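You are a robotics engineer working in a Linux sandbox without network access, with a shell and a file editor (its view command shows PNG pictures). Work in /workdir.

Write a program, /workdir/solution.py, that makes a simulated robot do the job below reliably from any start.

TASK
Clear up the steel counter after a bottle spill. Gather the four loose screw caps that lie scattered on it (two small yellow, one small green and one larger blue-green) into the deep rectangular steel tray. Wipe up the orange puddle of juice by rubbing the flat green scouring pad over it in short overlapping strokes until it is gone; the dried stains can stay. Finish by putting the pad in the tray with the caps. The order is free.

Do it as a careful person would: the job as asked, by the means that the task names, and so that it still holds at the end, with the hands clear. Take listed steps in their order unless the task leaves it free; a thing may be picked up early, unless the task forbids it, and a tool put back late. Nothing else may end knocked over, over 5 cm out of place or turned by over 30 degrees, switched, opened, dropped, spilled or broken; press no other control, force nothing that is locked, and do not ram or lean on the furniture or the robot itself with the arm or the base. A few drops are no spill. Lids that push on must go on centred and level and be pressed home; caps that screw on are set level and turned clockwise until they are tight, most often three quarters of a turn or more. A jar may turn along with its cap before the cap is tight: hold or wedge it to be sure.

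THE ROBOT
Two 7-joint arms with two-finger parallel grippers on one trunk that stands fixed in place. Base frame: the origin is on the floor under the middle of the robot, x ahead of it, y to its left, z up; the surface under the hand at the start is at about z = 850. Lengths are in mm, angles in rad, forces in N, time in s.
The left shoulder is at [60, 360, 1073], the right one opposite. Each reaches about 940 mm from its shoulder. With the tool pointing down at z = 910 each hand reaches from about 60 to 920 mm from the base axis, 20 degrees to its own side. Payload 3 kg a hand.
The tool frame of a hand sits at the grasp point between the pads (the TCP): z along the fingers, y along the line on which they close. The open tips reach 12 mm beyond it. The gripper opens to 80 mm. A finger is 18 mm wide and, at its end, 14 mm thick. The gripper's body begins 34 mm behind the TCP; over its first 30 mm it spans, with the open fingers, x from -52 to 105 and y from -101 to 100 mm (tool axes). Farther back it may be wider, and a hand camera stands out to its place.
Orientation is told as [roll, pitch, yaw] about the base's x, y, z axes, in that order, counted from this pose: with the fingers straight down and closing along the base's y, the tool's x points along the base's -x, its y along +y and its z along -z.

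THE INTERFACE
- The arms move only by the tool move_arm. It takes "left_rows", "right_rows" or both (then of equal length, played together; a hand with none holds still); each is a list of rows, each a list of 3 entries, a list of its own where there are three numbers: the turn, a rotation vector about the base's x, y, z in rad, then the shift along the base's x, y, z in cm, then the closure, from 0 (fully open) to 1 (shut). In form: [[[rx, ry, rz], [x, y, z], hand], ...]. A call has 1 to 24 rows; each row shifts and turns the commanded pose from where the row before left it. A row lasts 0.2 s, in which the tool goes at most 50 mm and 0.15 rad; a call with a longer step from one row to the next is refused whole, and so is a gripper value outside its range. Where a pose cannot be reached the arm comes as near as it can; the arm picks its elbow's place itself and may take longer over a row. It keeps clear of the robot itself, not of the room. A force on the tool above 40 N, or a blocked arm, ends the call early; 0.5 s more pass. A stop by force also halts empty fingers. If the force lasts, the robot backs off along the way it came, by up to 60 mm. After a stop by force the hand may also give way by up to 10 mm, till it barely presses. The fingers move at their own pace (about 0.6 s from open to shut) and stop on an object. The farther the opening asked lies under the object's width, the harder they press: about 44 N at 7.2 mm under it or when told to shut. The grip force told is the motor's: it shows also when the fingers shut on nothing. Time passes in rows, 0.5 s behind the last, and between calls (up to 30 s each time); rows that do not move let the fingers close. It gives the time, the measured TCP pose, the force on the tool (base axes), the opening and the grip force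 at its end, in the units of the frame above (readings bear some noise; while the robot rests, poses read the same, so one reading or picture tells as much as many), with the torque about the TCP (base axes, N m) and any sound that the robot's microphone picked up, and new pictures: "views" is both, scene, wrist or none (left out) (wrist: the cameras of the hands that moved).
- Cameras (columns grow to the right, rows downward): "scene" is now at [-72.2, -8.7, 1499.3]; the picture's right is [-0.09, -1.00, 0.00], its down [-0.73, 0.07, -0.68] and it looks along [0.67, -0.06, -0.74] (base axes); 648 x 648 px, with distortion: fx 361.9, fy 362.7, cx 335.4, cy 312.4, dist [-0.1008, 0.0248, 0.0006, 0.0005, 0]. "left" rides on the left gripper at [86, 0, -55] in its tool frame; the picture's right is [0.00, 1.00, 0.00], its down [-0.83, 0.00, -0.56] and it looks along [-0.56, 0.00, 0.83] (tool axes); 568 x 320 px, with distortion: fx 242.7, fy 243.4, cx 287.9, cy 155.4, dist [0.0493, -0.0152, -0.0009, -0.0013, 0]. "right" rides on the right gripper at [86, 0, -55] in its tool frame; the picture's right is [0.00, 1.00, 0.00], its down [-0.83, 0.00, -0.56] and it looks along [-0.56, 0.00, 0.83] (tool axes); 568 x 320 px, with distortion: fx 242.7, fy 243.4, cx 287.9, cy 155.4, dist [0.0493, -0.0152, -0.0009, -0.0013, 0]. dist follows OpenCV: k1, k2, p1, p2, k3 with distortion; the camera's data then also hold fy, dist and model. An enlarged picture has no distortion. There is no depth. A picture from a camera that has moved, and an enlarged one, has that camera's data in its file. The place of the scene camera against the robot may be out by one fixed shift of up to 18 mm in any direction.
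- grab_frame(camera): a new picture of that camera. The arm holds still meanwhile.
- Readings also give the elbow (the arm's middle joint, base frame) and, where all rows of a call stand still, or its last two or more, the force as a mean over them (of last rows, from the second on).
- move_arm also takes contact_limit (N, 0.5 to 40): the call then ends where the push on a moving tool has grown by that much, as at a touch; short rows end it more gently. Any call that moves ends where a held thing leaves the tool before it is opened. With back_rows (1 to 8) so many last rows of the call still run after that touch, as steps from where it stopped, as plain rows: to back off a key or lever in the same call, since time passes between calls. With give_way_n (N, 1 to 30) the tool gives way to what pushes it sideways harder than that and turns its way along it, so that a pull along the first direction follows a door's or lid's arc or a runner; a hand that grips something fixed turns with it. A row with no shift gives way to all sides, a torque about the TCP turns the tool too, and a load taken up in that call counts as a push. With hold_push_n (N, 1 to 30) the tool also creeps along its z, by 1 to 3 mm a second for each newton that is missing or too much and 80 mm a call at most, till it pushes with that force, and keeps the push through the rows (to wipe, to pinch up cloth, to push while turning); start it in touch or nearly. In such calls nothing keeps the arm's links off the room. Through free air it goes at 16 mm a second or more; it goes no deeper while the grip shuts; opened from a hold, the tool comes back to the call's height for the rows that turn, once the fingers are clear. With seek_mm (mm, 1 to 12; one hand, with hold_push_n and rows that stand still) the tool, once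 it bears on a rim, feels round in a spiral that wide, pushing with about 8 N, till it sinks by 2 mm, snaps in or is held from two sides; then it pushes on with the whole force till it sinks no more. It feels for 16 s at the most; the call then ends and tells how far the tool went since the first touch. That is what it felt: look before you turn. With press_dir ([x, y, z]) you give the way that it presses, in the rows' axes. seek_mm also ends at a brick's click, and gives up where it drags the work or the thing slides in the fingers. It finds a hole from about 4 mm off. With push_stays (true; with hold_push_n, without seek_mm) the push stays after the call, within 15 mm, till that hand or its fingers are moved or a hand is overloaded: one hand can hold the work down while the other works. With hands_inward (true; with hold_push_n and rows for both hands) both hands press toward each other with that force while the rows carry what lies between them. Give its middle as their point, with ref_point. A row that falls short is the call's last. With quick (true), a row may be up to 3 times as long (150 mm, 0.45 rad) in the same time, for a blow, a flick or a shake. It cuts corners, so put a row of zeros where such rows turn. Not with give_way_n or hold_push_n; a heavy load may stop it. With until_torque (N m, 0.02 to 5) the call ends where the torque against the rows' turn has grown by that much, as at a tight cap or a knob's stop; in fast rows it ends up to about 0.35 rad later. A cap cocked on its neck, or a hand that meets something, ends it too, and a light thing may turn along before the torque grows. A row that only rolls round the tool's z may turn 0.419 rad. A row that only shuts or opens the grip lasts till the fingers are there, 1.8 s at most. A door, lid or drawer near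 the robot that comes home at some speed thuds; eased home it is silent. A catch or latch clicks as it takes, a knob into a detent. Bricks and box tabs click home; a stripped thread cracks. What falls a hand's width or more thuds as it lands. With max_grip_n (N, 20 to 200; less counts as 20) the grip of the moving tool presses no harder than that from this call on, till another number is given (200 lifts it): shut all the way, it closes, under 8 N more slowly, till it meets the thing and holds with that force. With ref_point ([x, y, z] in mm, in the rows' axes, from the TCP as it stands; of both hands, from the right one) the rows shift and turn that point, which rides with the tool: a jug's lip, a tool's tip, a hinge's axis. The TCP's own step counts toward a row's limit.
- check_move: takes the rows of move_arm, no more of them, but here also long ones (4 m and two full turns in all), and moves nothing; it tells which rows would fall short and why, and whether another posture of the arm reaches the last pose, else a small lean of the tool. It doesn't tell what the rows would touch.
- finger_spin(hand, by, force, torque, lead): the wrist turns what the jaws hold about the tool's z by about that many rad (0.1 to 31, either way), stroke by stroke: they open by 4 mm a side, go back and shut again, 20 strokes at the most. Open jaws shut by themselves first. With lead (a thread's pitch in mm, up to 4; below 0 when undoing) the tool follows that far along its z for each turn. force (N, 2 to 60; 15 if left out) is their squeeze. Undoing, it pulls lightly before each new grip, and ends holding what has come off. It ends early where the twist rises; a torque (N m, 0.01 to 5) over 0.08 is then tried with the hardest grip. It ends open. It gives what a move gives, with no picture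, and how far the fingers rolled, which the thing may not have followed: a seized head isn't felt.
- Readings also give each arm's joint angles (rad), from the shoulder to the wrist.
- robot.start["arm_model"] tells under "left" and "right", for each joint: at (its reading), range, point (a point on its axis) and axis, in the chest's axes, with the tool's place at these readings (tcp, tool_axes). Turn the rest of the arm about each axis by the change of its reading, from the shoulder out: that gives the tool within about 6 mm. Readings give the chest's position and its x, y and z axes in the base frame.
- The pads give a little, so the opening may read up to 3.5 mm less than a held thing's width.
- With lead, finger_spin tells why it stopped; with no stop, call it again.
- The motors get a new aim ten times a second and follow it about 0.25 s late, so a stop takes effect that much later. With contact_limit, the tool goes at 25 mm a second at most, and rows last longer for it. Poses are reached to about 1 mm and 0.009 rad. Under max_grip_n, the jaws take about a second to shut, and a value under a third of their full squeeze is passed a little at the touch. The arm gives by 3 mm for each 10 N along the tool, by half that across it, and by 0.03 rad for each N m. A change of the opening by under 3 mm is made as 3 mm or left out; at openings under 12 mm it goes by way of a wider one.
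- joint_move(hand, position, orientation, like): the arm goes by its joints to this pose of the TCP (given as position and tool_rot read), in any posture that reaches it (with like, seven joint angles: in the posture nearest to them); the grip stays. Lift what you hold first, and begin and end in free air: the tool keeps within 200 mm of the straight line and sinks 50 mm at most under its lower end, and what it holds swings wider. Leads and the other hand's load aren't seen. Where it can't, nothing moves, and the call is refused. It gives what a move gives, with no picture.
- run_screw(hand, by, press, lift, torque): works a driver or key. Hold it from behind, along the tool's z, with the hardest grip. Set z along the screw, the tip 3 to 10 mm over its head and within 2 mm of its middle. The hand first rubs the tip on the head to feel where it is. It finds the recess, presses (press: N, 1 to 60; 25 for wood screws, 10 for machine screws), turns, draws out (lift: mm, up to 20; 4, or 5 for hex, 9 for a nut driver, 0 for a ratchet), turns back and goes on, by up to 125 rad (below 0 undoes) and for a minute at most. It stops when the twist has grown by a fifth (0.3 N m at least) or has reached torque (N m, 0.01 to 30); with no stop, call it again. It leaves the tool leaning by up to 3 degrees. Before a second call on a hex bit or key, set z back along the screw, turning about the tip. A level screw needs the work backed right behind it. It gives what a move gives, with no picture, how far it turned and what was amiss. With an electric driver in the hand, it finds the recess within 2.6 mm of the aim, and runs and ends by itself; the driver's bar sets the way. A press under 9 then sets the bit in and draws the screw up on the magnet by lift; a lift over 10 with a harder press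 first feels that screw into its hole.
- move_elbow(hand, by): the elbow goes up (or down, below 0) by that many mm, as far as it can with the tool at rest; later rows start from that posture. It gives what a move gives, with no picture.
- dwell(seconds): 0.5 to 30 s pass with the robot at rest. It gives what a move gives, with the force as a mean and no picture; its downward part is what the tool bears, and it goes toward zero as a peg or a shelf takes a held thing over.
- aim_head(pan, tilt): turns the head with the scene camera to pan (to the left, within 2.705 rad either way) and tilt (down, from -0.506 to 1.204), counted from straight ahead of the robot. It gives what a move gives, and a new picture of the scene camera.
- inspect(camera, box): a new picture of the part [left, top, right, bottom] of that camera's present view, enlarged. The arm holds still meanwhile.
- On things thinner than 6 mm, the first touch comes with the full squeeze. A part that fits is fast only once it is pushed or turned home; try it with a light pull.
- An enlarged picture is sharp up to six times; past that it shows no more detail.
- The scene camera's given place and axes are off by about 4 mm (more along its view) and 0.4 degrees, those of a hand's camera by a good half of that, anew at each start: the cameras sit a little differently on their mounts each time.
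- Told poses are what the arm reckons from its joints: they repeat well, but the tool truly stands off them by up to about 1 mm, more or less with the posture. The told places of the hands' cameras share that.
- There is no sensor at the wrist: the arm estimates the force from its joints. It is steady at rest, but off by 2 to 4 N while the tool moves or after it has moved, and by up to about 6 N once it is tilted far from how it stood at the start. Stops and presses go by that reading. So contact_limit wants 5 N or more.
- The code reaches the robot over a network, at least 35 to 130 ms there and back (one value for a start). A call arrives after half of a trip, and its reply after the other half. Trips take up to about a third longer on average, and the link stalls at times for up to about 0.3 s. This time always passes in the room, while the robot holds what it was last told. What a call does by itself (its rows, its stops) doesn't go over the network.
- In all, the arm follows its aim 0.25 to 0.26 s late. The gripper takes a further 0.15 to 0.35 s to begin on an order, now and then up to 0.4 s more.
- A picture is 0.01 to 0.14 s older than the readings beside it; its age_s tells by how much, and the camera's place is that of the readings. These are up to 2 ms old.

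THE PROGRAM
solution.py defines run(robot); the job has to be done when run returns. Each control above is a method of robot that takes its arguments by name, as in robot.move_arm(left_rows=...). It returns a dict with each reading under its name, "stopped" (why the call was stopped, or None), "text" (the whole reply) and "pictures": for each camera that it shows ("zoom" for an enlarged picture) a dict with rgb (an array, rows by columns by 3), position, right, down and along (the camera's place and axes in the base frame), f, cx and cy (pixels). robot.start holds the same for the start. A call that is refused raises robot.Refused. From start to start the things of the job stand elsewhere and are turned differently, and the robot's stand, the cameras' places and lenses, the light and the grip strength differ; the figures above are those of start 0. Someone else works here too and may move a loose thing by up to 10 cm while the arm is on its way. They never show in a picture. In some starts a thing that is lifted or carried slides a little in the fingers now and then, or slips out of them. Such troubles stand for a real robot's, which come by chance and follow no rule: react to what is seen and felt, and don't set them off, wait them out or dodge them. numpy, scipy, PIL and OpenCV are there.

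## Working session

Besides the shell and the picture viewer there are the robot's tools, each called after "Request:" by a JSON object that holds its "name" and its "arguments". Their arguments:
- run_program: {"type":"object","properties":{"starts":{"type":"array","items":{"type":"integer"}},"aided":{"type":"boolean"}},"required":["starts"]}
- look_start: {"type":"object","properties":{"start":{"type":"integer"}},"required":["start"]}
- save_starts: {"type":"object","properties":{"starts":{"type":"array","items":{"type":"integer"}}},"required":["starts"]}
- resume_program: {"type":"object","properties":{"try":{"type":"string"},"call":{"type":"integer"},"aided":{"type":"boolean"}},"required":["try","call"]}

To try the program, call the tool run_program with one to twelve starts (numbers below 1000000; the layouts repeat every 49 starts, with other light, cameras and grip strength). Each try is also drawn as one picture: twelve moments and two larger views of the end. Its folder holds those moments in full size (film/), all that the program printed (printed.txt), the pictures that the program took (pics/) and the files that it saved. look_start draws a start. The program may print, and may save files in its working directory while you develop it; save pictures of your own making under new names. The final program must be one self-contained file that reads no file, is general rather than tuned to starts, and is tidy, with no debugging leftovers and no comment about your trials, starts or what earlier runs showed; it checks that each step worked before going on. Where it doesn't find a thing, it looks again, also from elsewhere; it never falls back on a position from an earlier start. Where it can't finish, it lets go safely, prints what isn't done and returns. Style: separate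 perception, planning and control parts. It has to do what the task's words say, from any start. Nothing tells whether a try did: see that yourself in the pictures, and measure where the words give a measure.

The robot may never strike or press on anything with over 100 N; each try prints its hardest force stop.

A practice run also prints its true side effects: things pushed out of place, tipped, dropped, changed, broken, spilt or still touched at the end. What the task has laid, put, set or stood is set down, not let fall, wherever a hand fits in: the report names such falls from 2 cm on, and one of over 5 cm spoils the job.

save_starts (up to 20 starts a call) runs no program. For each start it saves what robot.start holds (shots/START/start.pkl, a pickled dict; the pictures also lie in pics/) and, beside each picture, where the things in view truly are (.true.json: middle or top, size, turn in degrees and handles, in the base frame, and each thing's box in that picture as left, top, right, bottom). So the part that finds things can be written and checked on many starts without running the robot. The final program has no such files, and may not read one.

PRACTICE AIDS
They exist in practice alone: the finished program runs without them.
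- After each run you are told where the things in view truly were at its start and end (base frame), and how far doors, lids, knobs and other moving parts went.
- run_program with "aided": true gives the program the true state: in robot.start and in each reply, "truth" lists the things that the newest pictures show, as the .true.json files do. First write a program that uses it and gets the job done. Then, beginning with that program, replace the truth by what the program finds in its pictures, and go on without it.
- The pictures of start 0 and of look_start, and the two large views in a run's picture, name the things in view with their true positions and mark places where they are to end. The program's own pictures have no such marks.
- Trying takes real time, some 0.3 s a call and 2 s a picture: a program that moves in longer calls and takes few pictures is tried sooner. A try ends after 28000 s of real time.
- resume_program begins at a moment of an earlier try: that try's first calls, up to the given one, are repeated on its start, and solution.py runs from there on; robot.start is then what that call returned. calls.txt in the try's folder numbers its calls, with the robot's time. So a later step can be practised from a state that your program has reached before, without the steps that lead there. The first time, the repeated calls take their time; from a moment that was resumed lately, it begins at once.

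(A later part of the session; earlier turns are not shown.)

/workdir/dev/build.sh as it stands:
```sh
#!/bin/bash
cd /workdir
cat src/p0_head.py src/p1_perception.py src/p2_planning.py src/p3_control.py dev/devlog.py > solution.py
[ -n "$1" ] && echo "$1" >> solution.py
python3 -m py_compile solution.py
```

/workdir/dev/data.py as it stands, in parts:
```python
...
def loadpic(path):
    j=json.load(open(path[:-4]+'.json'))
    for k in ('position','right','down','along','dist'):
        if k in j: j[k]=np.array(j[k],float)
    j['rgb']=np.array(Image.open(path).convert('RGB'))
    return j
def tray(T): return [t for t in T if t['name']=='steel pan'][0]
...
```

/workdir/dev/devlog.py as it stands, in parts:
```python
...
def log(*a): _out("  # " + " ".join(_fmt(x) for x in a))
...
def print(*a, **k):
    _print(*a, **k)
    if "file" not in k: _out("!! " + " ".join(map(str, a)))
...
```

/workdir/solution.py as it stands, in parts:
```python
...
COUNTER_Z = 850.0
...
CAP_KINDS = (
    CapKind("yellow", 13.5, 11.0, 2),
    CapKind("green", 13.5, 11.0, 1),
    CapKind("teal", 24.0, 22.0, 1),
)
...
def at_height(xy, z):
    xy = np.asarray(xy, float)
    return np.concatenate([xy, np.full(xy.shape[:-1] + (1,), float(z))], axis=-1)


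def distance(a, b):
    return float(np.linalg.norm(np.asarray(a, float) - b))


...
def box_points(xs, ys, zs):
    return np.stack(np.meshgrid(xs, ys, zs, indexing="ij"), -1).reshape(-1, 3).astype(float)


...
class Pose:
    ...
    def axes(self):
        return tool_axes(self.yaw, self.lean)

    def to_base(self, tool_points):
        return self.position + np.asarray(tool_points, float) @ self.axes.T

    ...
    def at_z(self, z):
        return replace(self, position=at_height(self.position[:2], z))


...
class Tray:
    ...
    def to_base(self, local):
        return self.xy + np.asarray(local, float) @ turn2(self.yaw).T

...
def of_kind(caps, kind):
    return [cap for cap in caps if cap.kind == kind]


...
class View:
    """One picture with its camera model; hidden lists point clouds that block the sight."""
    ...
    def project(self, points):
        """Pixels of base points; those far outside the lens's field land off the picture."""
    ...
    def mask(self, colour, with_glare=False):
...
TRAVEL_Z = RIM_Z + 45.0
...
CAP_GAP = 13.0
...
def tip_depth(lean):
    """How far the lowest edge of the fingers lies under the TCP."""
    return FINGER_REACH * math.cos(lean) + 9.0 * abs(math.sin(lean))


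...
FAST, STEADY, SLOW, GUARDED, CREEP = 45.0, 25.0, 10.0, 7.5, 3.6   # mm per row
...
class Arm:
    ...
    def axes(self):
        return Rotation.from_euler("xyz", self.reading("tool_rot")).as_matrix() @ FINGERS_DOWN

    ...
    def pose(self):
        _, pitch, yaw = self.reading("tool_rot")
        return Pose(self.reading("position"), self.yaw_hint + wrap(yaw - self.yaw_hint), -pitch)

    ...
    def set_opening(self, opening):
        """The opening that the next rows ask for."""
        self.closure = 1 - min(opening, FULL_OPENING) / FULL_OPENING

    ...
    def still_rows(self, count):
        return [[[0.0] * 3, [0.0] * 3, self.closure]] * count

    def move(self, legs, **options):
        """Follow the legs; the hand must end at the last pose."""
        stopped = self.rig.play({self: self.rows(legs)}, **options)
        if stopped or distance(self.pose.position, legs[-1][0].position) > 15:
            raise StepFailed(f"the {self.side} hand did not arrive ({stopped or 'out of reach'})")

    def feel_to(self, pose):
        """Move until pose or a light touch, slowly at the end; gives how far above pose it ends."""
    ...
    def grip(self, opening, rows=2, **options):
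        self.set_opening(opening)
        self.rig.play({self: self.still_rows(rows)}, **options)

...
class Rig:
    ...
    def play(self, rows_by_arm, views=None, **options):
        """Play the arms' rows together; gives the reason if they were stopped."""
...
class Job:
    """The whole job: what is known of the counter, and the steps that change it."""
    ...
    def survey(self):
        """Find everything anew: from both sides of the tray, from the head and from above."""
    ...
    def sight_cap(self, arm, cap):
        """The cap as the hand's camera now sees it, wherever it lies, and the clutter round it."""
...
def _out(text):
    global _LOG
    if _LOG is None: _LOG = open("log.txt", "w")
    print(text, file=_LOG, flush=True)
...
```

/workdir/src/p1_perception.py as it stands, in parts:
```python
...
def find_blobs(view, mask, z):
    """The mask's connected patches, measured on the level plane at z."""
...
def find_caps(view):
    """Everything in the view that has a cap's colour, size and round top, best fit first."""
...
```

View /tmp/m1.png

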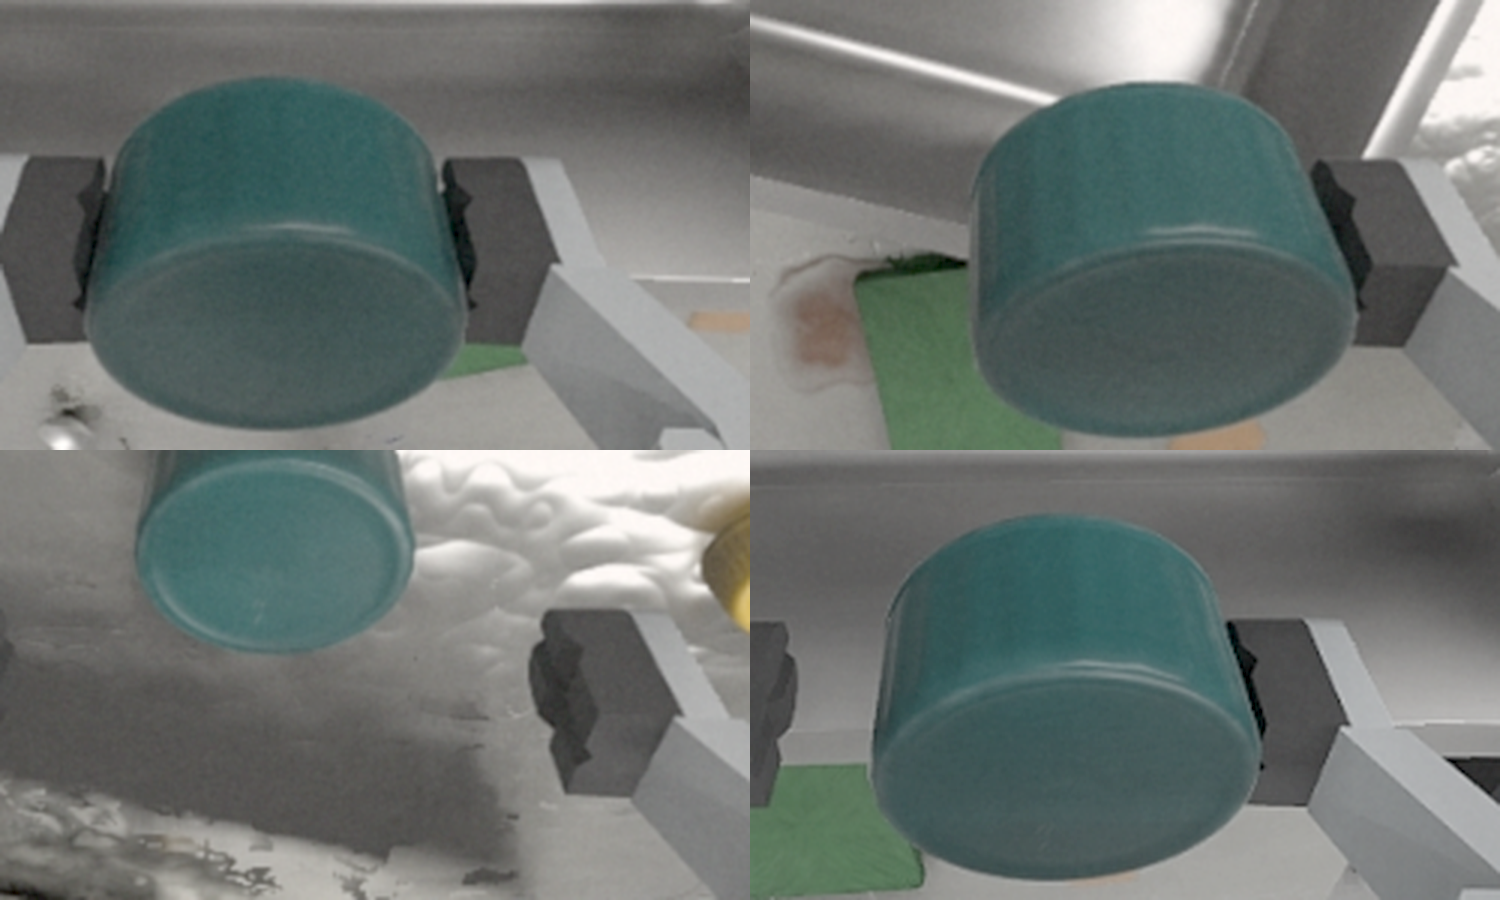

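```bash
cd /workdir; cat > dev/exp_stick.py <<'E'


def clings(arm):
    v = View(arm.rig.pictures[arm.side])
    ys = np.linspace(-1, 1, 41) * (arm.opening / 2 - 2)
    px = v.project(arm.pose.to_base(box_points([0], ys, [-3]))).round().astype(int)
    m = v.mask("teal", True)[px[:, 1], px[:, 0]] > 0
    return (float(np.mean(ys[m])) if m.mean() > 0.45 else None)

def dev_stick(conds, cycles):
    def go(self):
        rng = np.random.default_rng(int(abs(self.rig.arms[0].pose.position[0]) * 10))
        self.survey()
        cap = of_kind(self.loose, CAP_KINDS[2])[0]
        arm = self.rig.arms[1]
        yaw = math.pi / 2
        arm.set_opening(74)
        arm.move([(Pose(at_height(cap.xy, TRAVEL_Z), yaw), FAST)], views="wrist")
        cap, _ = self.sight_cap(arm, cap)
        home = cap.xy + [0, -25]
        xy = cap.xy
        for i in range(cycles):
            tip, force = conds[i % len(conds)]
            dy = math.radians(rng.uniform(2, 6) * rng.choice([-1, 1]))
            z = COUNTER_Z + 12 + tip
            g = Pose(at_height(xy + rng.uniform(-1.5, 1.5, 2), z), yaw + dy)
            arm.set_opening(74)
            arm.move([(g.at_z(z + 30), STEADY), (g, GUARDED)])
            arm.grip(0.0, max_grip_n=force)
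            w1 = arm.opening
            rest = Pose(at_height(home, z - 2), yaw)
            try:
                arm.move([(g.at_z(z + 12), SLOW), (rest.at_z(z + 8), SLOW)])
            except StepFailed as e:
                _out(f"R abort {e}"); return
            arm.feel_to(rest)
            w2 = arm.opening; xy = arm.pose.position[:2]
            arm.grip(w2 + 14)
            arm.move([(rest.at_z(z + 40), STEADY)], views="wrist")
            side = clings(arm)
            _out(f"R tip {tip} force {force} dy {math.degrees(dy):.1f} w {w1} {w2} stuck {side}")
            if side is not None:
                for name in ("push", "roll", "lean", "rollback", "twist", "roll2"):
                    try:
                        arm.set_opening(54)
                        arm.move([(rest.at_z(z + 14), STEADY)])
                        xaxis = arm.axes[:, 0]
                        def rot(axis, a, n=2): arm.rig.play({arm: [[(axis * a / n).tolist(), [0, 0, 0], arm.closure]] * n})
                        def down(mm): arm.rig.play({arm: [[[0, 0, 0], [0, 0, -0.3], arm.closure]] * int(mm / 3)}, contact_limit=10.0)
                        sg = 1 if side > 0 else -1
                        if name == "push": down(18)
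                        if name == "roll": rot(xaxis, -sg * 0.17); down(18)
                        if name == "roll2": rot(xaxis, -sg * 0.3, 3); down(18)
                        if name == "rollback": rot(xaxis, sg * 0.17); down(18)
                        if name == "lean": rot(arm.axes[:, 1], 0.3, 3); down(18)
                        if name == "twist":
                            down(18); arm.rig.play({arm: [[[0, 0, .13], [0, 0, 0], arm.closure]] * 3 + [[[0, 0, -.13], [0, 0, 0], arm.closure]] * 3}, hold_push_n=10.0)
                        arm.set_opening(70)
                        arm.rig.play({arm: arm.still_rows(2) + [[[0, 0, 0], [0, 0, 1.5], arm.closure]] * 2})
                        arm.move([(rest.at_z(z + 40), SLOW)]); arm.move([(rest.at_z(z + 42), SLOW)], views="wrist")
                    except StepFailed as e:
                        _out(f"R err {e}")
                    side = clings(arm)
                    _out(f"R   {name} -> {side}")
                    if side is None: break
                else:
                    return
                arm.move([(rest.at_z(TRAVEL_Z), STEADY)], views="wrist")
                cap, _ = self.sight_cap(arm, replace(cap, xy=xy))
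                if cap is None: return
                xy = cap.xy
    Job.run = go
E
dev/build.sh; cat dev/exp_stick.py >> solution.py; echo "dev_stick([(1,25.),(8,25.),(1,44.),(8,44.),(1,20.),(8,20.),(12,25.)], 70)" >> solution.py; python3 -m py_compile solution.py; for s in 451310 492 1042 104583 30394; do grep -m1 "hover teal" runs/0*_start$s/log.txt; done
```

```text
  # hover teal[ 580.2 -413.3]0.83x1 Pose[ 580.2 -413.3  863. ]y94l0 73.39
  # hover teal[ 628.5 -409.4]0.85x1 Pose[ 628.5 -409.4  863. ]y88l0 71.34
  # hover teal[ 561.1 -408.9]0.84x1 Pose[ 561.1 -408.9  863. ]y90l0 82.74
  # hover teal[ 566.5 -407.4]0.86x1 Pose[ 566.5 -407.4  863. ]y67l0 21.79
  # hover teal[ 570.9 -412.4]0.86x1 Pose[ 570.9 -412.4  863. ]y88l0 36.24
```

Request:
{"name": "run_program", "arguments": {"starts": [451310,492,1042,77779]}}

```text
start 451310: the program ran to its end; ended at 216 s after 152 calls; force stops 0; side effects: bulk cleaner/cap is still touched; picture: runs/011_start451310/film.png
truly, at the start (base frame, mm): lid middle [451.0, 80.0, 855.0], turned -90.0 degrees; steel pan middle [620.0, -120.0, 900.0], turned 164.0 degrees; lid middle [481.0, -400.0, 855.0], turned -90.0 degrees; lid middle [581.0, -410.0, 861.0], turned -90.0 degrees; lid middle [551.0, 90.0, 855.0], turned -90.0 degrees; scouring pad middle [650.0, 170.0, 855.0]; mug middle [890.0, -330.0, 1497.0], turned -140.0 degrees; side plate middle [950.0, -130.0, 1460.0], turned -113.0 degrees; side plate middle [950.0, -130.0, 1466.0], turned -69.0 degrees
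truly, at the end (base frame, mm): lid middle [451.0, 80.0, 855.0], turned -90.0 degrees; steel pan middle [620.0, -120.0, 900.0], turned 164.0 degrees; lid middle [481.0, -400.0, 855.0], turned -90.0 degrees; lid middle [592.0, -440.0, 904.0], turned -122.0 degrees; lid middle [551.0, 90.0, 855.0], turned -90.0 degrees; scouring pad middle [650.0, 170.0, 855.0]; nail brush middle [691.0, -550.0, 867.0], turned -102.0 degrees; steel scourer middle [882.0, -501.0, 866.0]; dish brush middle [701.0, -740.0, 870.0], turned -86.0 degrees; used mug middle [941.0, -370.0, 897.0], turned 110.0 degrees; hand scoop middle [911.0, -170.0, 871.0], turned -85.0 degrees
truly, parts that move: kitchen scale tare button slides from 0 (shut) to 2 (open) mm: -0 at the start, -0 to -0 on the way, -0 at the end

start 492: the program ran to its end; ended at 661 s after 459 calls; force stops 1, the hardest at 40 N; side effects: none; picture: runs/011_start492/film.png
truly, at the start (base frame, mm): lid middle [498.0, 80.0, 855.0], turned -90.0 degrees; steel pan middle [650.0, -155.0, 900.0], turned -2.0 degrees; lid middle [528.0, -400.0, 855.0], turned -90.0 degrees; lid middle [628.0, -410.0, 861.0], turned -90.0 degrees; lid middle [598.0, 90.0, 855.0], turned -90.0 degrees; scouring pad middle [700.0, 170.0, 855.0]; mug middle [940.0, -330.0, 1497.0], turned -140.0 degrees
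truly, at the end (base frame, mm): lid middle [498.0, 80.0, 855.0], turned -90.0 degrees; steel pan middle [650.0, -155.0, 900.0], turned -2.0 degrees; lid middle [528.0, -400.0, 855.0], turned -90.0 degrees; lid middle [629.0, -425.0, 861.0], turned -80.0 degrees; lid middle [598.0, 90.0, 855.0], turned -90.0 degrees; scouring pad middle [700.0, 170.0, 855.0]; nail brush middle [738.0, -550.0, 867.0], turned -102.0 degrees; dish brush middle [748.0, -740.0, 870.0], turned -86.0 degrees; used mug middle [988.0, -370.0, 897.0], turned 110.0 degrees; hand scoop middle [958.0, -170.0, 871.0], turned -85.0 degrees
truly, parts that move: kitchen scale tare button slides from 0 (shut) to 2 (open) mm: -0 at the start, -0 to -0 on the way, -0 at the end

start 1042: the program ran to its end; ended at 437 s after 296 calls; force stops 0; side effects: bulk cleaner/cap is still touched; picture: runs/011_start1042/film.png
truly, at the start (base frame, mm): lid middle [432.0, 80.0, 855.0], turned -90.0 degrees; steel pan middle [643.0, -143.0, 900.0], turned 0.0 degrees; lid middle [462.0, -400.0, 855.0], turned -90.0 degrees; lid middle [562.0, -410.0, 861.0], turned -90.0 degrees; lid middle [532.0, 90.0, 855.0], turned -90.0 degrees; scouring pad middle [700.0, 170.0, 855.0]
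truly, at the end (base frame, mm): lid middle [432.0, 80.0, 855.0], turned -90.0 degrees; steel pan middle [643.0, -143.0, 900.0], turned 0.0 degrees; lid middle [462.0, -400.0, 855.0], turned -90.0 degrees; lid middle [549.0, -432.0, 903.0], turned -58.0 degrees; lid middle [532.0, 90.0, 855.0], turned -90.0 degrees; scouring pad middle [700.0, 170.0, 855.0]; nail brush middle [672.0, -550.0, 867.0], turned -102.0 degrees; dish brush middle [682.0, -740.0, 870.0], turned -86.0 degrees; used mug middle [922.0, -370.0, 897.0], turned 110.0 degrees; steel scourer middle [932.0, -501.0, 866.0]; hand scoop middle [892.0, -170.0, 871.0], turned -85.0 degrees
truly, parts that move: kitchen scale tare button slides from 0 (shut) to 2 (open) mm: -0 at the start, -0 to -0 on the way, -0 at the end; first fridge door turns from 0 (shut) to 105 (open) degrees: 0 at the start, 0 to 0 on the way, 0 at the end

start 77779: the program ran to its end; ended at 631 s after 423 calls; force stops 0; side effects: none; picture: runs/011_start77779/film.png
truly, at the start (base frame, mm): lid middle [364.0, 80.0, 855.0], turned -90.0 degrees; steel pan middle [538.0, -176.0, 900.0], turned -176.0 degrees; lid middle [394.0, -400.0, 855.0], turned -90.0 degrees; lid middle [494.0, -410.0, 861.0], turned -90.0 degrees; lid middle [464.0, 90.0, 855.0], turned -90.0 degrees; scouring pad middle [650.0, 170.0, 855.0]; dinner plate middle [950.0, 140.0, 1462.0], turned -113.0 degrees; dinner plate middle [950.0, 140.0, 1469.0], turned -69.0 degrees; dinner plate middle [950.0, 140.0, 1475.0], turned -88.0 degrees; dinner plate middle [950.0, 140.0, 1481.0], turned -115.0 degrees; teaspoon middle [774.0, 300.0, 857.0], turned -80.0 degrees; clear tub lid middle [924.0, 290.0, 956.0], turned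 -87.0 degrees; kitchen scale tare button middle [818.0, 15.0, 869.0], slid to -0.0 (shut 0.0, open 2.0); nail brush middle [604.0, -550.0, 867.0], turned -102.0 degrees; hand scoop middle [824.0, -170.0, 871.0], turned -85.0 degrees; used mug middle [854.0, -370.0, 897.0], turned 110.0 degrees
truly, at the end (base frame, mm): lid middle [364.0, 80.0, 855.0], turned -90.0 degrees; steel pan middle [538.0, -176.0, 900.0], turned -176.0 degrees; lid middle [394.0, -400.0, 855.0], turned -90.0 degrees; lid middle [503.0, -469.0, 861.0], turned -2.0 degrees; lid middle [464.0, 90.0, 855.0], turned -90.0 degrees; scouring pad middle [650.0, 170.0, 855.0]; nail brush middle [604.0, -550.0, 867.0], turned -102.0 degrees; dish brush middle [614.0, -740.0, 870.0], turned -86.0 degrees; used mug middle [854.0, -370.0, 897.0], turned 110.0 degrees; steel scourer middle [882.0, -501.0, 866.0]; hand scoop middle [824.0, -170.0, 871.0], turned -85.0 degrees
truly, parts that move: kitchen scale tare button slides from 0 (shut) to 2 (open) mm: -0 at the start, -0 to -0 on the way, -0 at the end; first fridge door turns from 0 (shut) to 105 (open) degrees: 0 at the start, 0 to 0 on the way, 0 at the end
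```

```bash
cd /workdir; cat > dev/stick.py <<'E'
import glob,re,sys,collections
import numpy as np
C=collections.defaultdict(list)
for d in sorted(glob.glob(f'runs/{sys.argv[1]}_start*')):
    for l in open(d+'/log.txt'):
        if l.startswith('R'):
            m=re.match(r'R tip (\S+) force (\S+) dy (\S+) w (\S+) (\S+) stuck (\S+)',l)
            if m: C[m.group(1),m.group(2)].append((float(m.group(4)),float(m.group(5)),m.group(6)!='None'))
            if not m or m.group(6)!='None': print(d[9:],l.strip()[:100])
        elif '40 N' in l: print(d[9:],l[:150])
for k,v in sorted(C.items()):
    a=np.array(v); print(k,len(v),'stuck',int(a[:,2].sum()),'w',np.percentile(a[:,1],[0,10,50,90,100]).round(1))
E
python3 dev/stick.py 011
```

```text
start1042 R tip 1 force 25.0 dy -5.5 w 46.8 46.8 stuck 7.810000000000003
start1042 R   push -> 12.337500000000002
start1042 R   roll -> 12.337500000000002
start1042 R   lean -> 12.337500000000002
start1042 R   rollback -> 12.337500000000002
start1042 R   twist -> 12.412500000000003
start1042 R   roll2 -> 12.337500000000002
start451310 R tip 1 force 20.0 dy -3.1 w 46.9 46.9 stuck -6.412499999999999
start451310 R   push -> -10.708749999999998
start451310 R   roll -> -11.5325
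start451310 R   lean -> -12.431249999999997
start451310 R   rollback -> -11.602499999999997
start451310 R   twist -> -11.497500000000002
start451310 R   roll2 -> -11.5325
start492 R tip 1 force 25.0 dy -3.5 w 47.4 47.4 stuck -6.457499999999999
start492 R   push -> None
start492 R tip 1 force 44.0 dy -5.1 w 47.4 47.4 stuck 6.412500000000002
start492 R   push -> 10.773750000000001
start492 R   roll -> 11.6025
start492 R   lean -> 10.773750000000001
start492 R   rollback -> 10.773750000000001
start492 R   twist -> None
start492 [534] t=401.4 r Pose[ 629.1 -434.7  862.4]y90l-0 F=[1.8 0.7 1.4] w=47.0 g=20.0 cont8.0 stopped in row 3 (right hand): the force on the tool passed its
('1', '20.0') 29 stuck 1 w [41.3 45.5 47.  47.7 47.7]
('1', '25.0') 30 stuck 2 w [43.7 46.4 47.  47.6 47.7]
('1', '44.0') 29 stuck 1 w [43.7 45.5 46.8 47.7 47.7]
('12', '25.0') 28 stuck 0 w [ 0.  46.  46.6 47.  47.2]
('8', '20.0') 28 stuck 0 w [42.1 46.4 46.8 47.2 47.4]
('8', '25.0') 29 stuck 0 w [44.1 46.  46.6 47.  47.2]
('8', '44.0') 29 stuck 0 w [43.3 45.6 46.4 46.8 47. ]
```

```bash
cd /workdir; python3 - <<'E'
s=open('dev/exp_stick.py').read()
s=s.replace('def clings(arm):','def clings(arm, colour):').replace('v.mask("teal", True)','v.mask(colour, True)').replace('[-3]','[0]').replace('> 0.45','> 0.4')
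s=s.replace('''        cap = of_kind(self.loose, CAP_KINDS[2])[0]
''','''        small = round(self.tray.xy[0] / 10) in (54, 55, 58, 59)
        kind = CAP_KINDS[0 if small else 2]
        cap = min(of_kind(self.loose, kind), key=lambda c: c.xy[1])
        OP = 2 * (kind.radius + CAP_GAP)
''').replace('set_opening(74)','set_opening(OP)')
s=s.replace('''            tip, force = conds[i % len(conds)]
''','''            tip, force = ((1, 25.0), (3, 25.0))[i % 3 == 0] if small else conds[i % len(conds)]
            lean = math.radians(rng.choice([0, 0, 0, 7, 14]))
''').replace('z = COUNTER_Z + 12 + tip','z = COUNTER_Z + tip_depth(lean) + tip').replace('z), yaw + dy)','z), yaw + dy, lean)')
s=s.replace('rest = Pose(at_height(home, z - 2), yaw)','rest = Pose(at_height(home, COUNTER_Z + 11), yaw)').replace('z + 12), SLOW), (rest.at_z(z + 8)','z + 15), SLOW), (rest.at_z(z + 12)')
s=s.replace('clings(arm)','clings(arm, kind.colour)').replace('z + 40), STEADY)], views','z + 32), STEADY)], views')
s=s.replace('''            _out(f"R tip {tip} force {force}''','''            if side is None:
                seen, _ = self.sight_cap(arm, replace(cap, xy=xy))
                if seen and distance(seen.xy, xy) < 25: xy = seen.xy
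                else: _out(f"R unseen {seen}")
            _out(f"R tip {kind.colour}{tip} force {force}''')
s=s.replace('("push", "roll", "lean", "rollback", "twist", "roll2")','("roll", "roll2", "push", "lean", "twist", "twist", "lean", "twist")').replace('arm.set_opening(54)','arm.set_opening(2 * kind.radius + 5)')
open('dev/exp_stick.py','w').write(s)
E
dev/build.sh; cat dev/exp_stick.py >> solution.py; echo "dev_stick([(10,25.),(7,25.),(10,25.),(4,25.)], 84)" >> solution.py; python3 -m py_compile solution.py
```

```text
(no output)
```

Request:
{"name": "run_program", "arguments": {"starts": [451310,492,1042,77779,30394,541,1091,451359]}}

```text
start 451310: the program ran to its end; ended at 757 s after 507 calls; force stops 0; side effects: none; picture: runs/012_start451310/film.png
truly, at the start (base frame, mm): lid middle [451.0, 80.0, 855.0], turned -90.0 degrees; steel pan middle [620.0, -120.0, 900.0], turned 164.0 degrees; lid middle [481.0, -400.0, 855.0], turned -90.0 degrees; lid middle [581.0, -410.0, 861.0], turned -90.0 degrees; lid middle [551.0, 90.0, 855.0], turned -90.0 degrees; scouring pad middle [650.0, 170.0, 855.0]; mug middle [890.0, -330.0, 1497.0], turned -140.0 degrees; side plate middle [950.0, -130.0, 1460.0], turned -113.0 degrees; side plate middle [950.0, -130.0, 1466.0], turned -69.0 degrees
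truly, at the end (base frame, mm): lid middle [451.0, 80.0, 855.0], turned -90.0 degrees; steel pan middle [620.0, -120.0, 900.0], turned 164.0 degrees; lid middle [481.0, -400.0, 855.0], turned -90.0 degrees; lid middle [583.0, -435.0, 861.0], turned -21.0 degrees; lid middle [551.0, 90.0, 855.0], turned -90.0 degrees; scouring pad middle [650.0, 170.0, 855.0]; nail brush middle [691.0, -550.0, 867.0], turned -102.0 degrees; steel scourer middle [882.0, -501.0, 866.0]; dish brush middle [701.0, -740.0, 870.0], turned -86.0 degrees; used mug middle [941.0, -370.0, 897.0], turned 110.0 degrees; hand scoop middle [911.0, -170.0, 871.0], turned -85.0 degrees
truly, parts that move: kitchen scale tare button slides from 0 (shut) to 2 (open) mm: -0 at the start, -0 to -0 on the way, -0 at the end

start 492: the program ran to its end; ended at 639 s after 420 calls; force stops 0; side effects: none; picture: runs/012_start492/film.png
truly, at the start (base frame, mm): lid middle [498.0, 80.0, 855.0], turned -90.0 degrees; steel pan middle [650.0, -155.0, 900.0], turned -2.0 degrees; lid middle [528.0, -400.0, 855.0], turned -90.0 degrees; lid middle [628.0, -410.0, 861.0], turned -90.0 degrees; lid middle [598.0, 90.0, 855.0], turned -90.0 degrees; scouring pad middle [700.0, 170.0, 855.0]; mug middle [940.0, -330.0, 1497.0], turned -140.0 degrees
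truly, at the end (base frame, mm): lid middle [498.0, 80.0, 855.0], turned -90.0 degrees; steel pan middle [650.0, -155.0, 900.0], turned -2.0 degrees; lid middle [528.0, -400.0, 855.0], turned -90.0 degrees; lid middle [628.0, -438.0, 861.0], turned -130.0 degrees; lid middle [598.0, 90.0, 855.0], turned -90.0 degrees; scouring pad middle [700.0, 170.0, 855.0]; nail brush middle [738.0, -550.0, 867.0], turned -102.0 degrees; dish brush middle [748.0, -740.0, 870.0], turned -86.0 degrees; used mug middle [988.0, -370.0, 897.0], turned 110.0 degrees; hand scoop middle [958.0, -170.0, 871.0], turned -85.0 degrees
truly, parts that move: kitchen scale tare button slides from 0 (shut) to 2 (open) mm: -0 at the start, -0 to -0 on the way, -0 at the end

start 1042: the program ran to its end; ended at 787 s after 507 calls; force stops 0; side effects: none; picture: runs/012_start1042/film.png
truly, at the start (base frame, mm): lid middle [432.0, 80.0, 855.0], turned -90.0 degrees; steel pan middle [643.0, -143.0, 900.0], turned 0.0 degrees; lid middle [462.0, -400.0, 855.0], turned -90.0 degrees; lid middle [562.0, -410.0, 861.0], turned -90.0 degrees; lid middle [532.0, 90.0, 855.0], turned -90.0 degrees; scouring pad middle [700.0, 170.0, 855.0]
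truly, at the end (base frame, mm): lid middle [432.0, 80.0, 855.0], turned -90.0 degrees; steel pan middle [643.0, -143.0, 900.0], turned 0.0 degrees; lid middle [462.0, -400.0, 855.0], turned -90.0 degrees; lid middle [561.0, -434.0, 861.0], turned -86.0 degrees; lid middle [532.0, 90.0, 855.0], turned -90.0 degrees; scouring pad middle [700.0, 170.0, 855.0]; nail brush middle [672.0, -550.0, 867.0], turned -102.0 degrees; dish brush middle [682.0, -740.0, 870.0], turned -86.0 degrees; used mug middle [922.0, -370.0, 897.0], turned 110.0 degrees; steel scourer middle [932.0, -501.0, 866.0]; hand scoop middle [892.0, -170.0, 871.0], turned -85.0 degrees
truly, parts that move: kitchen scale tare button slides from 0 (shut) to 2 (open) mm: -0 at the start, -0 to -0 on the way, -0 at the end

start 77779: the program ran to its end; ended at 792 s after 507 calls; force stops 3, the hardest at 41 N; side effects: none; picture: runs/012_start77779/film.png
truly, at the start (base frame, mm): lid middle [364.0, 80.0, 855.0], turned -90.0 degrees; steel pan middle [538.0, -176.0, 900.0], turned -176.0 degrees; lid middle [394.0, -400.0, 855.0], turned -90.0 degrees; lid middle [494.0, -410.0, 861.0], turned -90.0 degrees; lid middle [464.0, 90.0, 855.0], turned -90.0 degrees; scouring pad middle [650.0, 170.0, 855.0]; dinner plate middle [950.0, 140.0, 1462.0], turned -113.0 degrees; dinner plate middle [950.0, 140.0, 1469.0], turned -69.0 degrees; dinner plate middle [950.0, 140.0, 1475.0], turned -88.0 degrees; dinner plate middle [950.0, 140.0, 1481.0], turned -115.0 degrees; teaspoon middle [774.0, 300.0, 857.0], turned -80.0 degrees; clear tub lid middle [924.0, 290.0, 956.0], turned -87.0 degrees; kitchen scale tare button middle [818.0, 15.0, 869.0], slid to -0.0 (shut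 0.0, open 2.0); nail brush middle [604.0, -550.0, 867.0], turned -102.0 degrees; hand scoop middle [824.0, -170.0, 871.0], turned -85.0 degrees; used mug middle [854.0, -370.0, 897.0], turned 110.0 degrees
truly, at the end (base frame, mm): lid middle [364.0, 80.0, 855.0], turned -90.0 degrees; steel pan middle [538.0, -176.0, 900.0], turned -176.0 degrees; lid middle [395.0, -423.0, 855.0], turned -150.0 degrees; lid middle [494.0, -410.0, 861.0], turned -90.0 degrees; lid middle [464.0, 90.0, 855.0], turned -90.0 degrees; scouring pad middle [650.0, 170.0, 855.0]; nail brush middle [604.0, -550.0, 867.0], turned -102.0 degrees
truly, parts that move: kitchen scale tare button slides from 0 (shut) to 2 (open) mm: -0 at the start, -0 to -0 on the way, -0 at the end; first fridge door turns from 0 (shut) to 105 (open) degrees: 0 at the start, 0 to 0 on the way, 0 at the end

start 30394: the program ran to its end; ended at 841 s after 521 calls; force stops 0; side effects: none; picture: runs/012_start30394/film.png
truly, at the start (base frame, mm): lid middle [441.0, 80.0, 855.0], turned -90.0 degrees; steel pan middle [588.0, -189.0, 900.0], turned 178.0 degrees; lid middle [471.0, -400.0, 855.0], turned -90.0 degrees; lid middle [571.0, -410.0, 861.0], turned -90.0 degrees; lid middle [541.0, 90.0, 855.0], turned -90.0 degrees; scouring pad middle [650.0, 170.0, 855.0]; mug middle [890.0, -330.0, 1497.0], turned -140.0 degrees; nail brush middle [681.0, -550.0, 867.0], turned -102.0 degrees
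truly, at the end (base frame, mm): lid middle [441.0, 80.0, 855.0], turned -90.0 degrees; steel pan middle [588.0, -189.0, 900.0], turned 178.0 degrees; lid middle [470.0, -427.0, 855.0], turned -66.0 degrees; lid middle [571.0, -410.0, 861.0], turned -90.0 degrees; lid middle [541.0, 90.0, 855.0], turned -90.0 degrees; scouring pad middle [650.0, 170.0, 855.0]; nail brush middle [681.0, -550.0, 867.0], turned -102.0 degrees; dish brush middle [691.0, -740.0, 870.0], turned -86.0 degrees; steel scourer middle [882.0, -500.0, 866.0]
truly, parts that move: kitchen scale tare button slides from 0 (shut) to 2 (open) mm: -0 at the start, -0 to -0 on the way, -0 at the end; first fridge door turns from 0 (shut) to 105 (open) degrees: 0 at the start, 0 to 0 on the way, 0 at the end

start 541: the program ran to its end; ended at 795 s after 507 calls; force stops 1, the hardest at 40 N; side effects: none; picture: runs/012_start541/film.png
truly, at the start (base frame, mm): lid middle [498.0, 80.0, 855.0], turned -90.0 degrees; steel pan middle [650.0, -155.0, 900.0], turned -2.0 degrees; lid middle [528.0, -400.0, 855.0], turned -90.0 degrees; lid middle [628.0, -410.0, 861.0], turned -90.0 degrees; lid middle [598.0, 90.0, 855.0], turned -90.0 degrees; scouring pad middle [700.0, 170.0, 855.0]; mug middle [940.0, -330.0, 1497.0], turned -140.0 degrees; nail brush middle [738.0, -550.0, 867.0], turned -102.0 degrees; mug middle [940.0, -460.0, 1497.0], turned -157.0 degrees
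truly, at the end (base frame, mm): lid middle [498.0, 80.0, 855.0], turned -90.0 degrees; steel pan middle [650.0, -155.0, 900.0], turned -2.0 degrees; lid middle [528.0, -400.0, 855.0], turned -90.0 degrees; lid middle [630.0, -433.0, 861.0], turned -117.0 degrees; lid middle [598.0, 90.0, 855.0], turned -90.0 degrees; scouring pad middle [700.0, 170.0, 855.0]; nail brush middle [738.0, -550.0, 867.0], turned -102.0 degrees; dish brush middle [748.0, -740.0, 870.0], turned -86.0 degrees; used mug middle [988.0, -370.0, 897.0], turned 110.0 degrees; hand scoop middle [958.0, -170.0, 871.0], turned -85.0 degrees
truly, parts that move: kitchen scale tare button slides from 0 (shut) to 2 (open) mm: -0 at the start, -0 to -0 on the way, -0 at the end

start 1091: the program ran to its end; ended at 815 s after 507 calls; force stops 0; side effects: none; picture: runs/012_start1091/film.png
truly, at the start (base frame, mm): lid middle [432.0, 80.0, 855.0], turned -90.0 degrees; steel pan middle [643.0, -143.0, 900.0], turned 0.0 degrees; lid middle [462.0, -400.0, 855.0], turned -90.0 degrees; lid middle [562.0, -410.0, 861.0], turned -90.0 degrees; lid middle [532.0, 90.0, 855.0], turned -90.0 degrees; scouring pad middle [700.0, 170.0, 855.0]; teaspoon middle [842.0, 300.0, 857.0], turned -80.0 degrees; tumbler middle [820.0, 500.0, 896.0], turned -90.0 degrees
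truly, at the end (base frame, mm): lid middle [432.0, 80.0, 855.0], turned -90.0 degrees; steel pan middle [643.0, -143.0, 900.0], turned 0.0 degrees; lid middle [462.0, -400.0, 855.0], turned -90.0 degrees; lid middle [564.0, -429.0, 861.0], turned -117.0 degrees; lid middle [532.0, 90.0, 855.0], turned -90.0 degrees; scouring pad middle [700.0, 170.0, 855.0]; nail brush middle [672.0, -550.0, 867.0], turned -102.0 degrees; dish brush middle [682.0, -740.0, 870.0], turned -86.0 degrees; used mug middle [922.0, -370.0, 897.0], turned 110.0 degrees; steel scourer middle [932.0, -501.0, 866.0]; hand scoop middle [892.0, -170.0, 871.0], turned -85.0 degrees
truly, parts that move: kitchen scale tare button slides from 0 (shut) to 2 (open) mm: -0 at the start, -0 to -0 on the way, -0 at the end

start 451359: the program ran to its end; ended at 664 s after 414 calls; force stops 0; side effects: none; picture: runs/012_start451359/film.png
truly, at the start (base frame, mm): lid middle [451.0, 80.0, 855.0], turned -90.0 degrees; steel pan middle [620.0, -120.0, 900.0], turned 164.0 degrees; lid middle [481.0, -400.0, 855.0], turned -90.0 degrees; lid middle [581.0, -410.0, 861.0], turned -90.0 degrees; lid middle [551.0, 90.0, 855.0], turned -90.0 degrees; scouring pad middle [650.0, 170.0, 855.0]; mug middle [890.0, -330.0, 1497.0], turned -140.0 degrees; nail brush middle [691.0, -550.0, 867.0], turned -102.0 degrees
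truly, at the end (base frame, mm): lid middle [451.0, 80.0, 855.0], turned -90.0 degrees; steel pan middle [620.0, -120.0, 900.0], turned 164.0 degrees; lid middle [481.0, -400.0, 855.0], turned -90.0 degrees; lid middle [573.0, -434.0, 861.0], turned -66.0 degrees; lid middle [551.0, 90.0, 855.0], turned -90.0 degrees; scouring pad middle [650.0, 170.0, 855.0]; nail brush middle [691.0, -550.0, 867.0], turned -102.0 degrees; dish brush middle [701.0, -740.0, 870.0], turned -86.0 degrees; used mug middle [941.0, -370.0, 897.0], turned 110.0 degrees; hand scoop middle [911.0, -170.0, 871.0], turned -85.0 degrees
truly, parts that move: kitchen scale tare button slides from 0 (shut) to 2 (open) mm: -0 at the start, -0 to -0 on the way, -0 at the end
```

```bash
cd /workdir; python3 dev/stick.py 012 | cut -c1-170 | head -60; grep -B6 -A2 "passed its" runs/012_start77779/log.txt | cut -c1-150 | head -24
```

```text
start30394 R tip yellow1 force 25.0 dy 5.0 w 26.6 26.6 stuck -5.89875
start30394 R   roll -> None
start30394 R tip yellow1 force 25.0 dy 3.8 w 26.3 26.3 stuck 5.445
start30394 R   roll -> None
start451359 R abort the right hand did not arrive (stopped in row 3 (right hand): the held thing left the tool; 
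start492 R abort the right hand did not arrive (stopped in row 4 (right hand): the held thing left the tool; 
start541 [248] t=146.3 r Pose[ 629.  -434.   871.8]y90l-0 F=[-0.2 -0.6  0. ] w=46.4 g=21.6 cont8.0 stopped in row 6 (right hand): the force on the tool passed 
start77779 [302] t=186.8 r Pose[ 395.3 -424.5  864.4]y90l-0 F=[-0.7 -0.5  0.2] w=26.1 g=20.6 cont8.0 stopped in row 5 (right hand): the force on the tool passed 
start77779 [399] t=249.0 r Pose[ 396.6 -424.6  864.6]y93l14 F=[-1.1  1.4  1.4] w=26.1 g=23.5 max_25.0 stopped in row 1 (right hand): the force on the tool passed
('teal10', '25.0') 237 stuck 0 w [46.2 46.4 46.7 47.1 47.2]
('teal4', '25.0') 118 stuck 0 w [45.9 46.5 47.2 47.6 47.7]
('teal7', '25.0') 118 stuck 0 w [46.2 46.4 46.8 47.2 47.2]
('yellow1', '25.0') 112 stuck 2 w [26.1 26.1 26.3 26.6 26.6]
('yellow3', '25.0') 56 stuck 0 w [25.9 26.1 26.3 26.5 26.6]
[290] t=179.0 r Pose[ 394.7 -424.4  862.9]y90l-0 F=[ 0.1 -0.8  0.8] w=40.6 g=0.1  
[292] t=179.9 r Pose[ 394.9 -424.3  895.9]y90l-0 F=[ 0.2 -0.6 -1.9] w=40.6 g=0.0  
R tip yellow1 force 25.0 dy -5.2 w 26.5 26.5 stuck None
[293] t=181.6 r Pose[ 394.9 -422.4  864.3]y93l0 F=[ 1.3 -0.6  0.5] w=53.4 g=0.1  
[297] t=184.0 r Pose[ 395.1 -422.4  864.3]y93l0 F=[ 1.  -0.2 -0.6] w=26.1 g=20.4 max_25.0 
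[299] t=185.2 r Pose[ 394.7 -424.3  877.2]y90l-0 F=[ 0.7  1.1 -0.1] w=26.1 g=20.5  
[302] t=186.8 r Pose[ 395.3 -424.5  864.4]y90l-0 F=[-0.7 -0.5  0.2] w=26.1 g=20.6 cont8.0 stopped in row 5 (right hand): the force on the tool passed 
[304] t=188.0 r Pose[ 395.3 -424.4  864.3]y90l-0 F=[-0.4 -0.7  0.3] w=40.2 g=0.0  
[306] t=189.0 r Pose[ 394.9 -424.3  897.1]y90l-0 F=[ 1.2  0.2 -1.7] w=40.2 g=0.1  
--
[386] t=240.8 r Pose[ 394.9 -423.8  876.8]y90l0 F=[ 1.4 -0.9 -1.2] w=26.1 g=20.8  
[390] t=242.5 r Pose[ 395.5 -424.7  864.9]y90l0 F=[-1.1 -1.5  2.7] w=26.1 g=21.2 cont8.0 stopped in row 5 (right hand): the force on the tool changed 
[392] t=243.9 r Pose[ 395.5 -424.7  864.9]y90l0 F=[-0.7 -1.3  1.8] w=40.2 g=0.0  
[394] t=245.6 r Pose[ 395.3 -422.6  896.6]y90l-0 F=[ 1.2 -1.4 -0.2] w=40.2 g=0.0  
R tip yellow3 force 25.0 dy -5.1 w 26.1 26.1 stuck None
[397] t=247.4 r Pose[ 396.3 -424.7  864.6]y93l14 F=[-0.5  0.8  1.3] w=53.4 g=0.2  
[399] t=249.0 r Pose[ 396.6 -424.6  864.6]y93l14 F=[-1.1  1.4  1.4] w=26.1 g=23.5 max_25.0 stopped in row 1 (right hand): the force on the tool passed
[401] t=250.4 r Pose[ 395.  -424.2  876.7]y90l-0 F=[ 0.1 -1.7  0. ] w=26.1 g=23.5  
[405] t=252.0 r Pose[ 394.7 -424.5  867.3]y90l-0 F=[-0.8 -1.6  4.3] w=26.1 g=23.1 cont8.0 stopped in row 5 (right hand): the force on the tool changed
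--
[675] t=418.8 r Pose[ 394.5 -423.8  863.2]y90l0 F=[0.7 0.3 0.3] w=40.2 g=0.1  
[677] t=419.8 r Pose[ 395.2 -424.8  895.7]y90l-0 F=[ 2.1  0.1 -2.3] w=40.2 g=0.1  
R tip yellow1 force 25.0 dy -4.7 w 26.1 26.1 stuck None
[679] t=421.4 r Pose[ 395.4 -423.   862.2]y88l0 F=[0.3 0.2 1.4] w=53.4 g=0.1  
```

```bash
cd /workdir; grep -B5 "stuck [-0-9]" runs/012_start30394/log.txt | cut -c1-110; cat > /tmp/a.py <<'E'
import sys; sys.path.insert(0,'/workdir'); sys.path.insert(0,'/workdir/dev')
import numpy as np, data, solution as S
v=S.View(data.loadpic('runs/010_start104583/pics/014_right.png'))
print(v.hsv[[100,108,118,128,136],288].round(2).tolist())
for g in (0,1): print([(b.xy,round(b.area)) for b in S.find_blobs(v,v.mask('teal',g),861)])
print(S.find_caps(v))
E
python3 /tmp/a.py
```

```text
[653] t=412.2 r Pose[ 472.1 -428.9  863.7]y95l7 F=[ 1.   0.5 -0.6] w=26.6 g=23.6 max_25.0 
[656] t=413.7 r Pose[ 471.1 -427.8  876.3]y90l-0 F=[ 0.3 -0.1  0. ] w=26.6 g=22.8  
[659] t=415.4 r Pose[ 470.8 -427.4  865.3]y90l-0 F=[ 0.   0.9 -0.1] w=26.6 g=22.9 cont8.0 stopped in row 5 (ri
[661] t=416.6 r Pose[ 470.7 -427.4  865.3]y90l-0 F=[0.6 0.8 1.1] w=40.3 g=0.1  
[664] t=417.7 r Pose[ 471.5 -427.3  896. ]y90l-0 F=[ 0.1  0.3 -0.6] w=40.3 g=0.1  
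R tip yellow1 force 25.0 dy 5.0 w 26.6 26.6 stuck -5.89875
--
[1107] t=707.8 r Pose[ 471.8 -429.   863.9]y94l7 F=[ 0.4 -0.7 -0.4] w=26.3 g=23.0 max_25.0 
[1110] t=709.3 r Pose[ 471.  -427.8  876.3]y90l0 F=[ 0.8  0.6 -1.7] w=26.3 g=22.8  
[1113] t=711.0 r Pose[ 471.2 -427.   865.5]y90l-0 F=[ 0.8  0.3 -1.2] w=26.3 g=22.8 cont8.0 stopped in row 5 (r
[1115] t=712.5 r Pose[ 471.3 -427.   865.4]y90l-0 F=[ 0.7  0.4 -1.2] w=40.3 g=0.1  
[1117] t=713.5 r Pose[ 470.3 -427.5  896.5]y90l-0 F=[ 1.   1.2 -1.3] w=40.3 g=0.0  
R tip yellow1 force 25.0 dy 3.8 w 26.3 26.3 stuck 5.445
[[179.1699981689453, 0.25999999046325684, 0.25999999046325684], [186.52000427246094, 0.3499999940395355, 0.23999999463558197], [189.39999389648438, 0.27000001072883606, 0.27000001072883606], [186.52000427246094, 0.25, 0.2800000011920929], [182.74000549316406, 0.20999999344348907, 0.30000001192092896]]
[(array([ 585. , -113.7]), 285), (array([599.9, -96.6]), 14), (array([ 600.7, -116. ]), 77)]
[(array([599.6, -97.1]), 23), (array([ 587.7, -113.7]), 410)]
[Cap(kind=CapKind(colour='green', radius=13.5, height=11.0, count=1), xy=array([655.4, 183.2]), fit=0.5182453989982605, sightings=1)]
```

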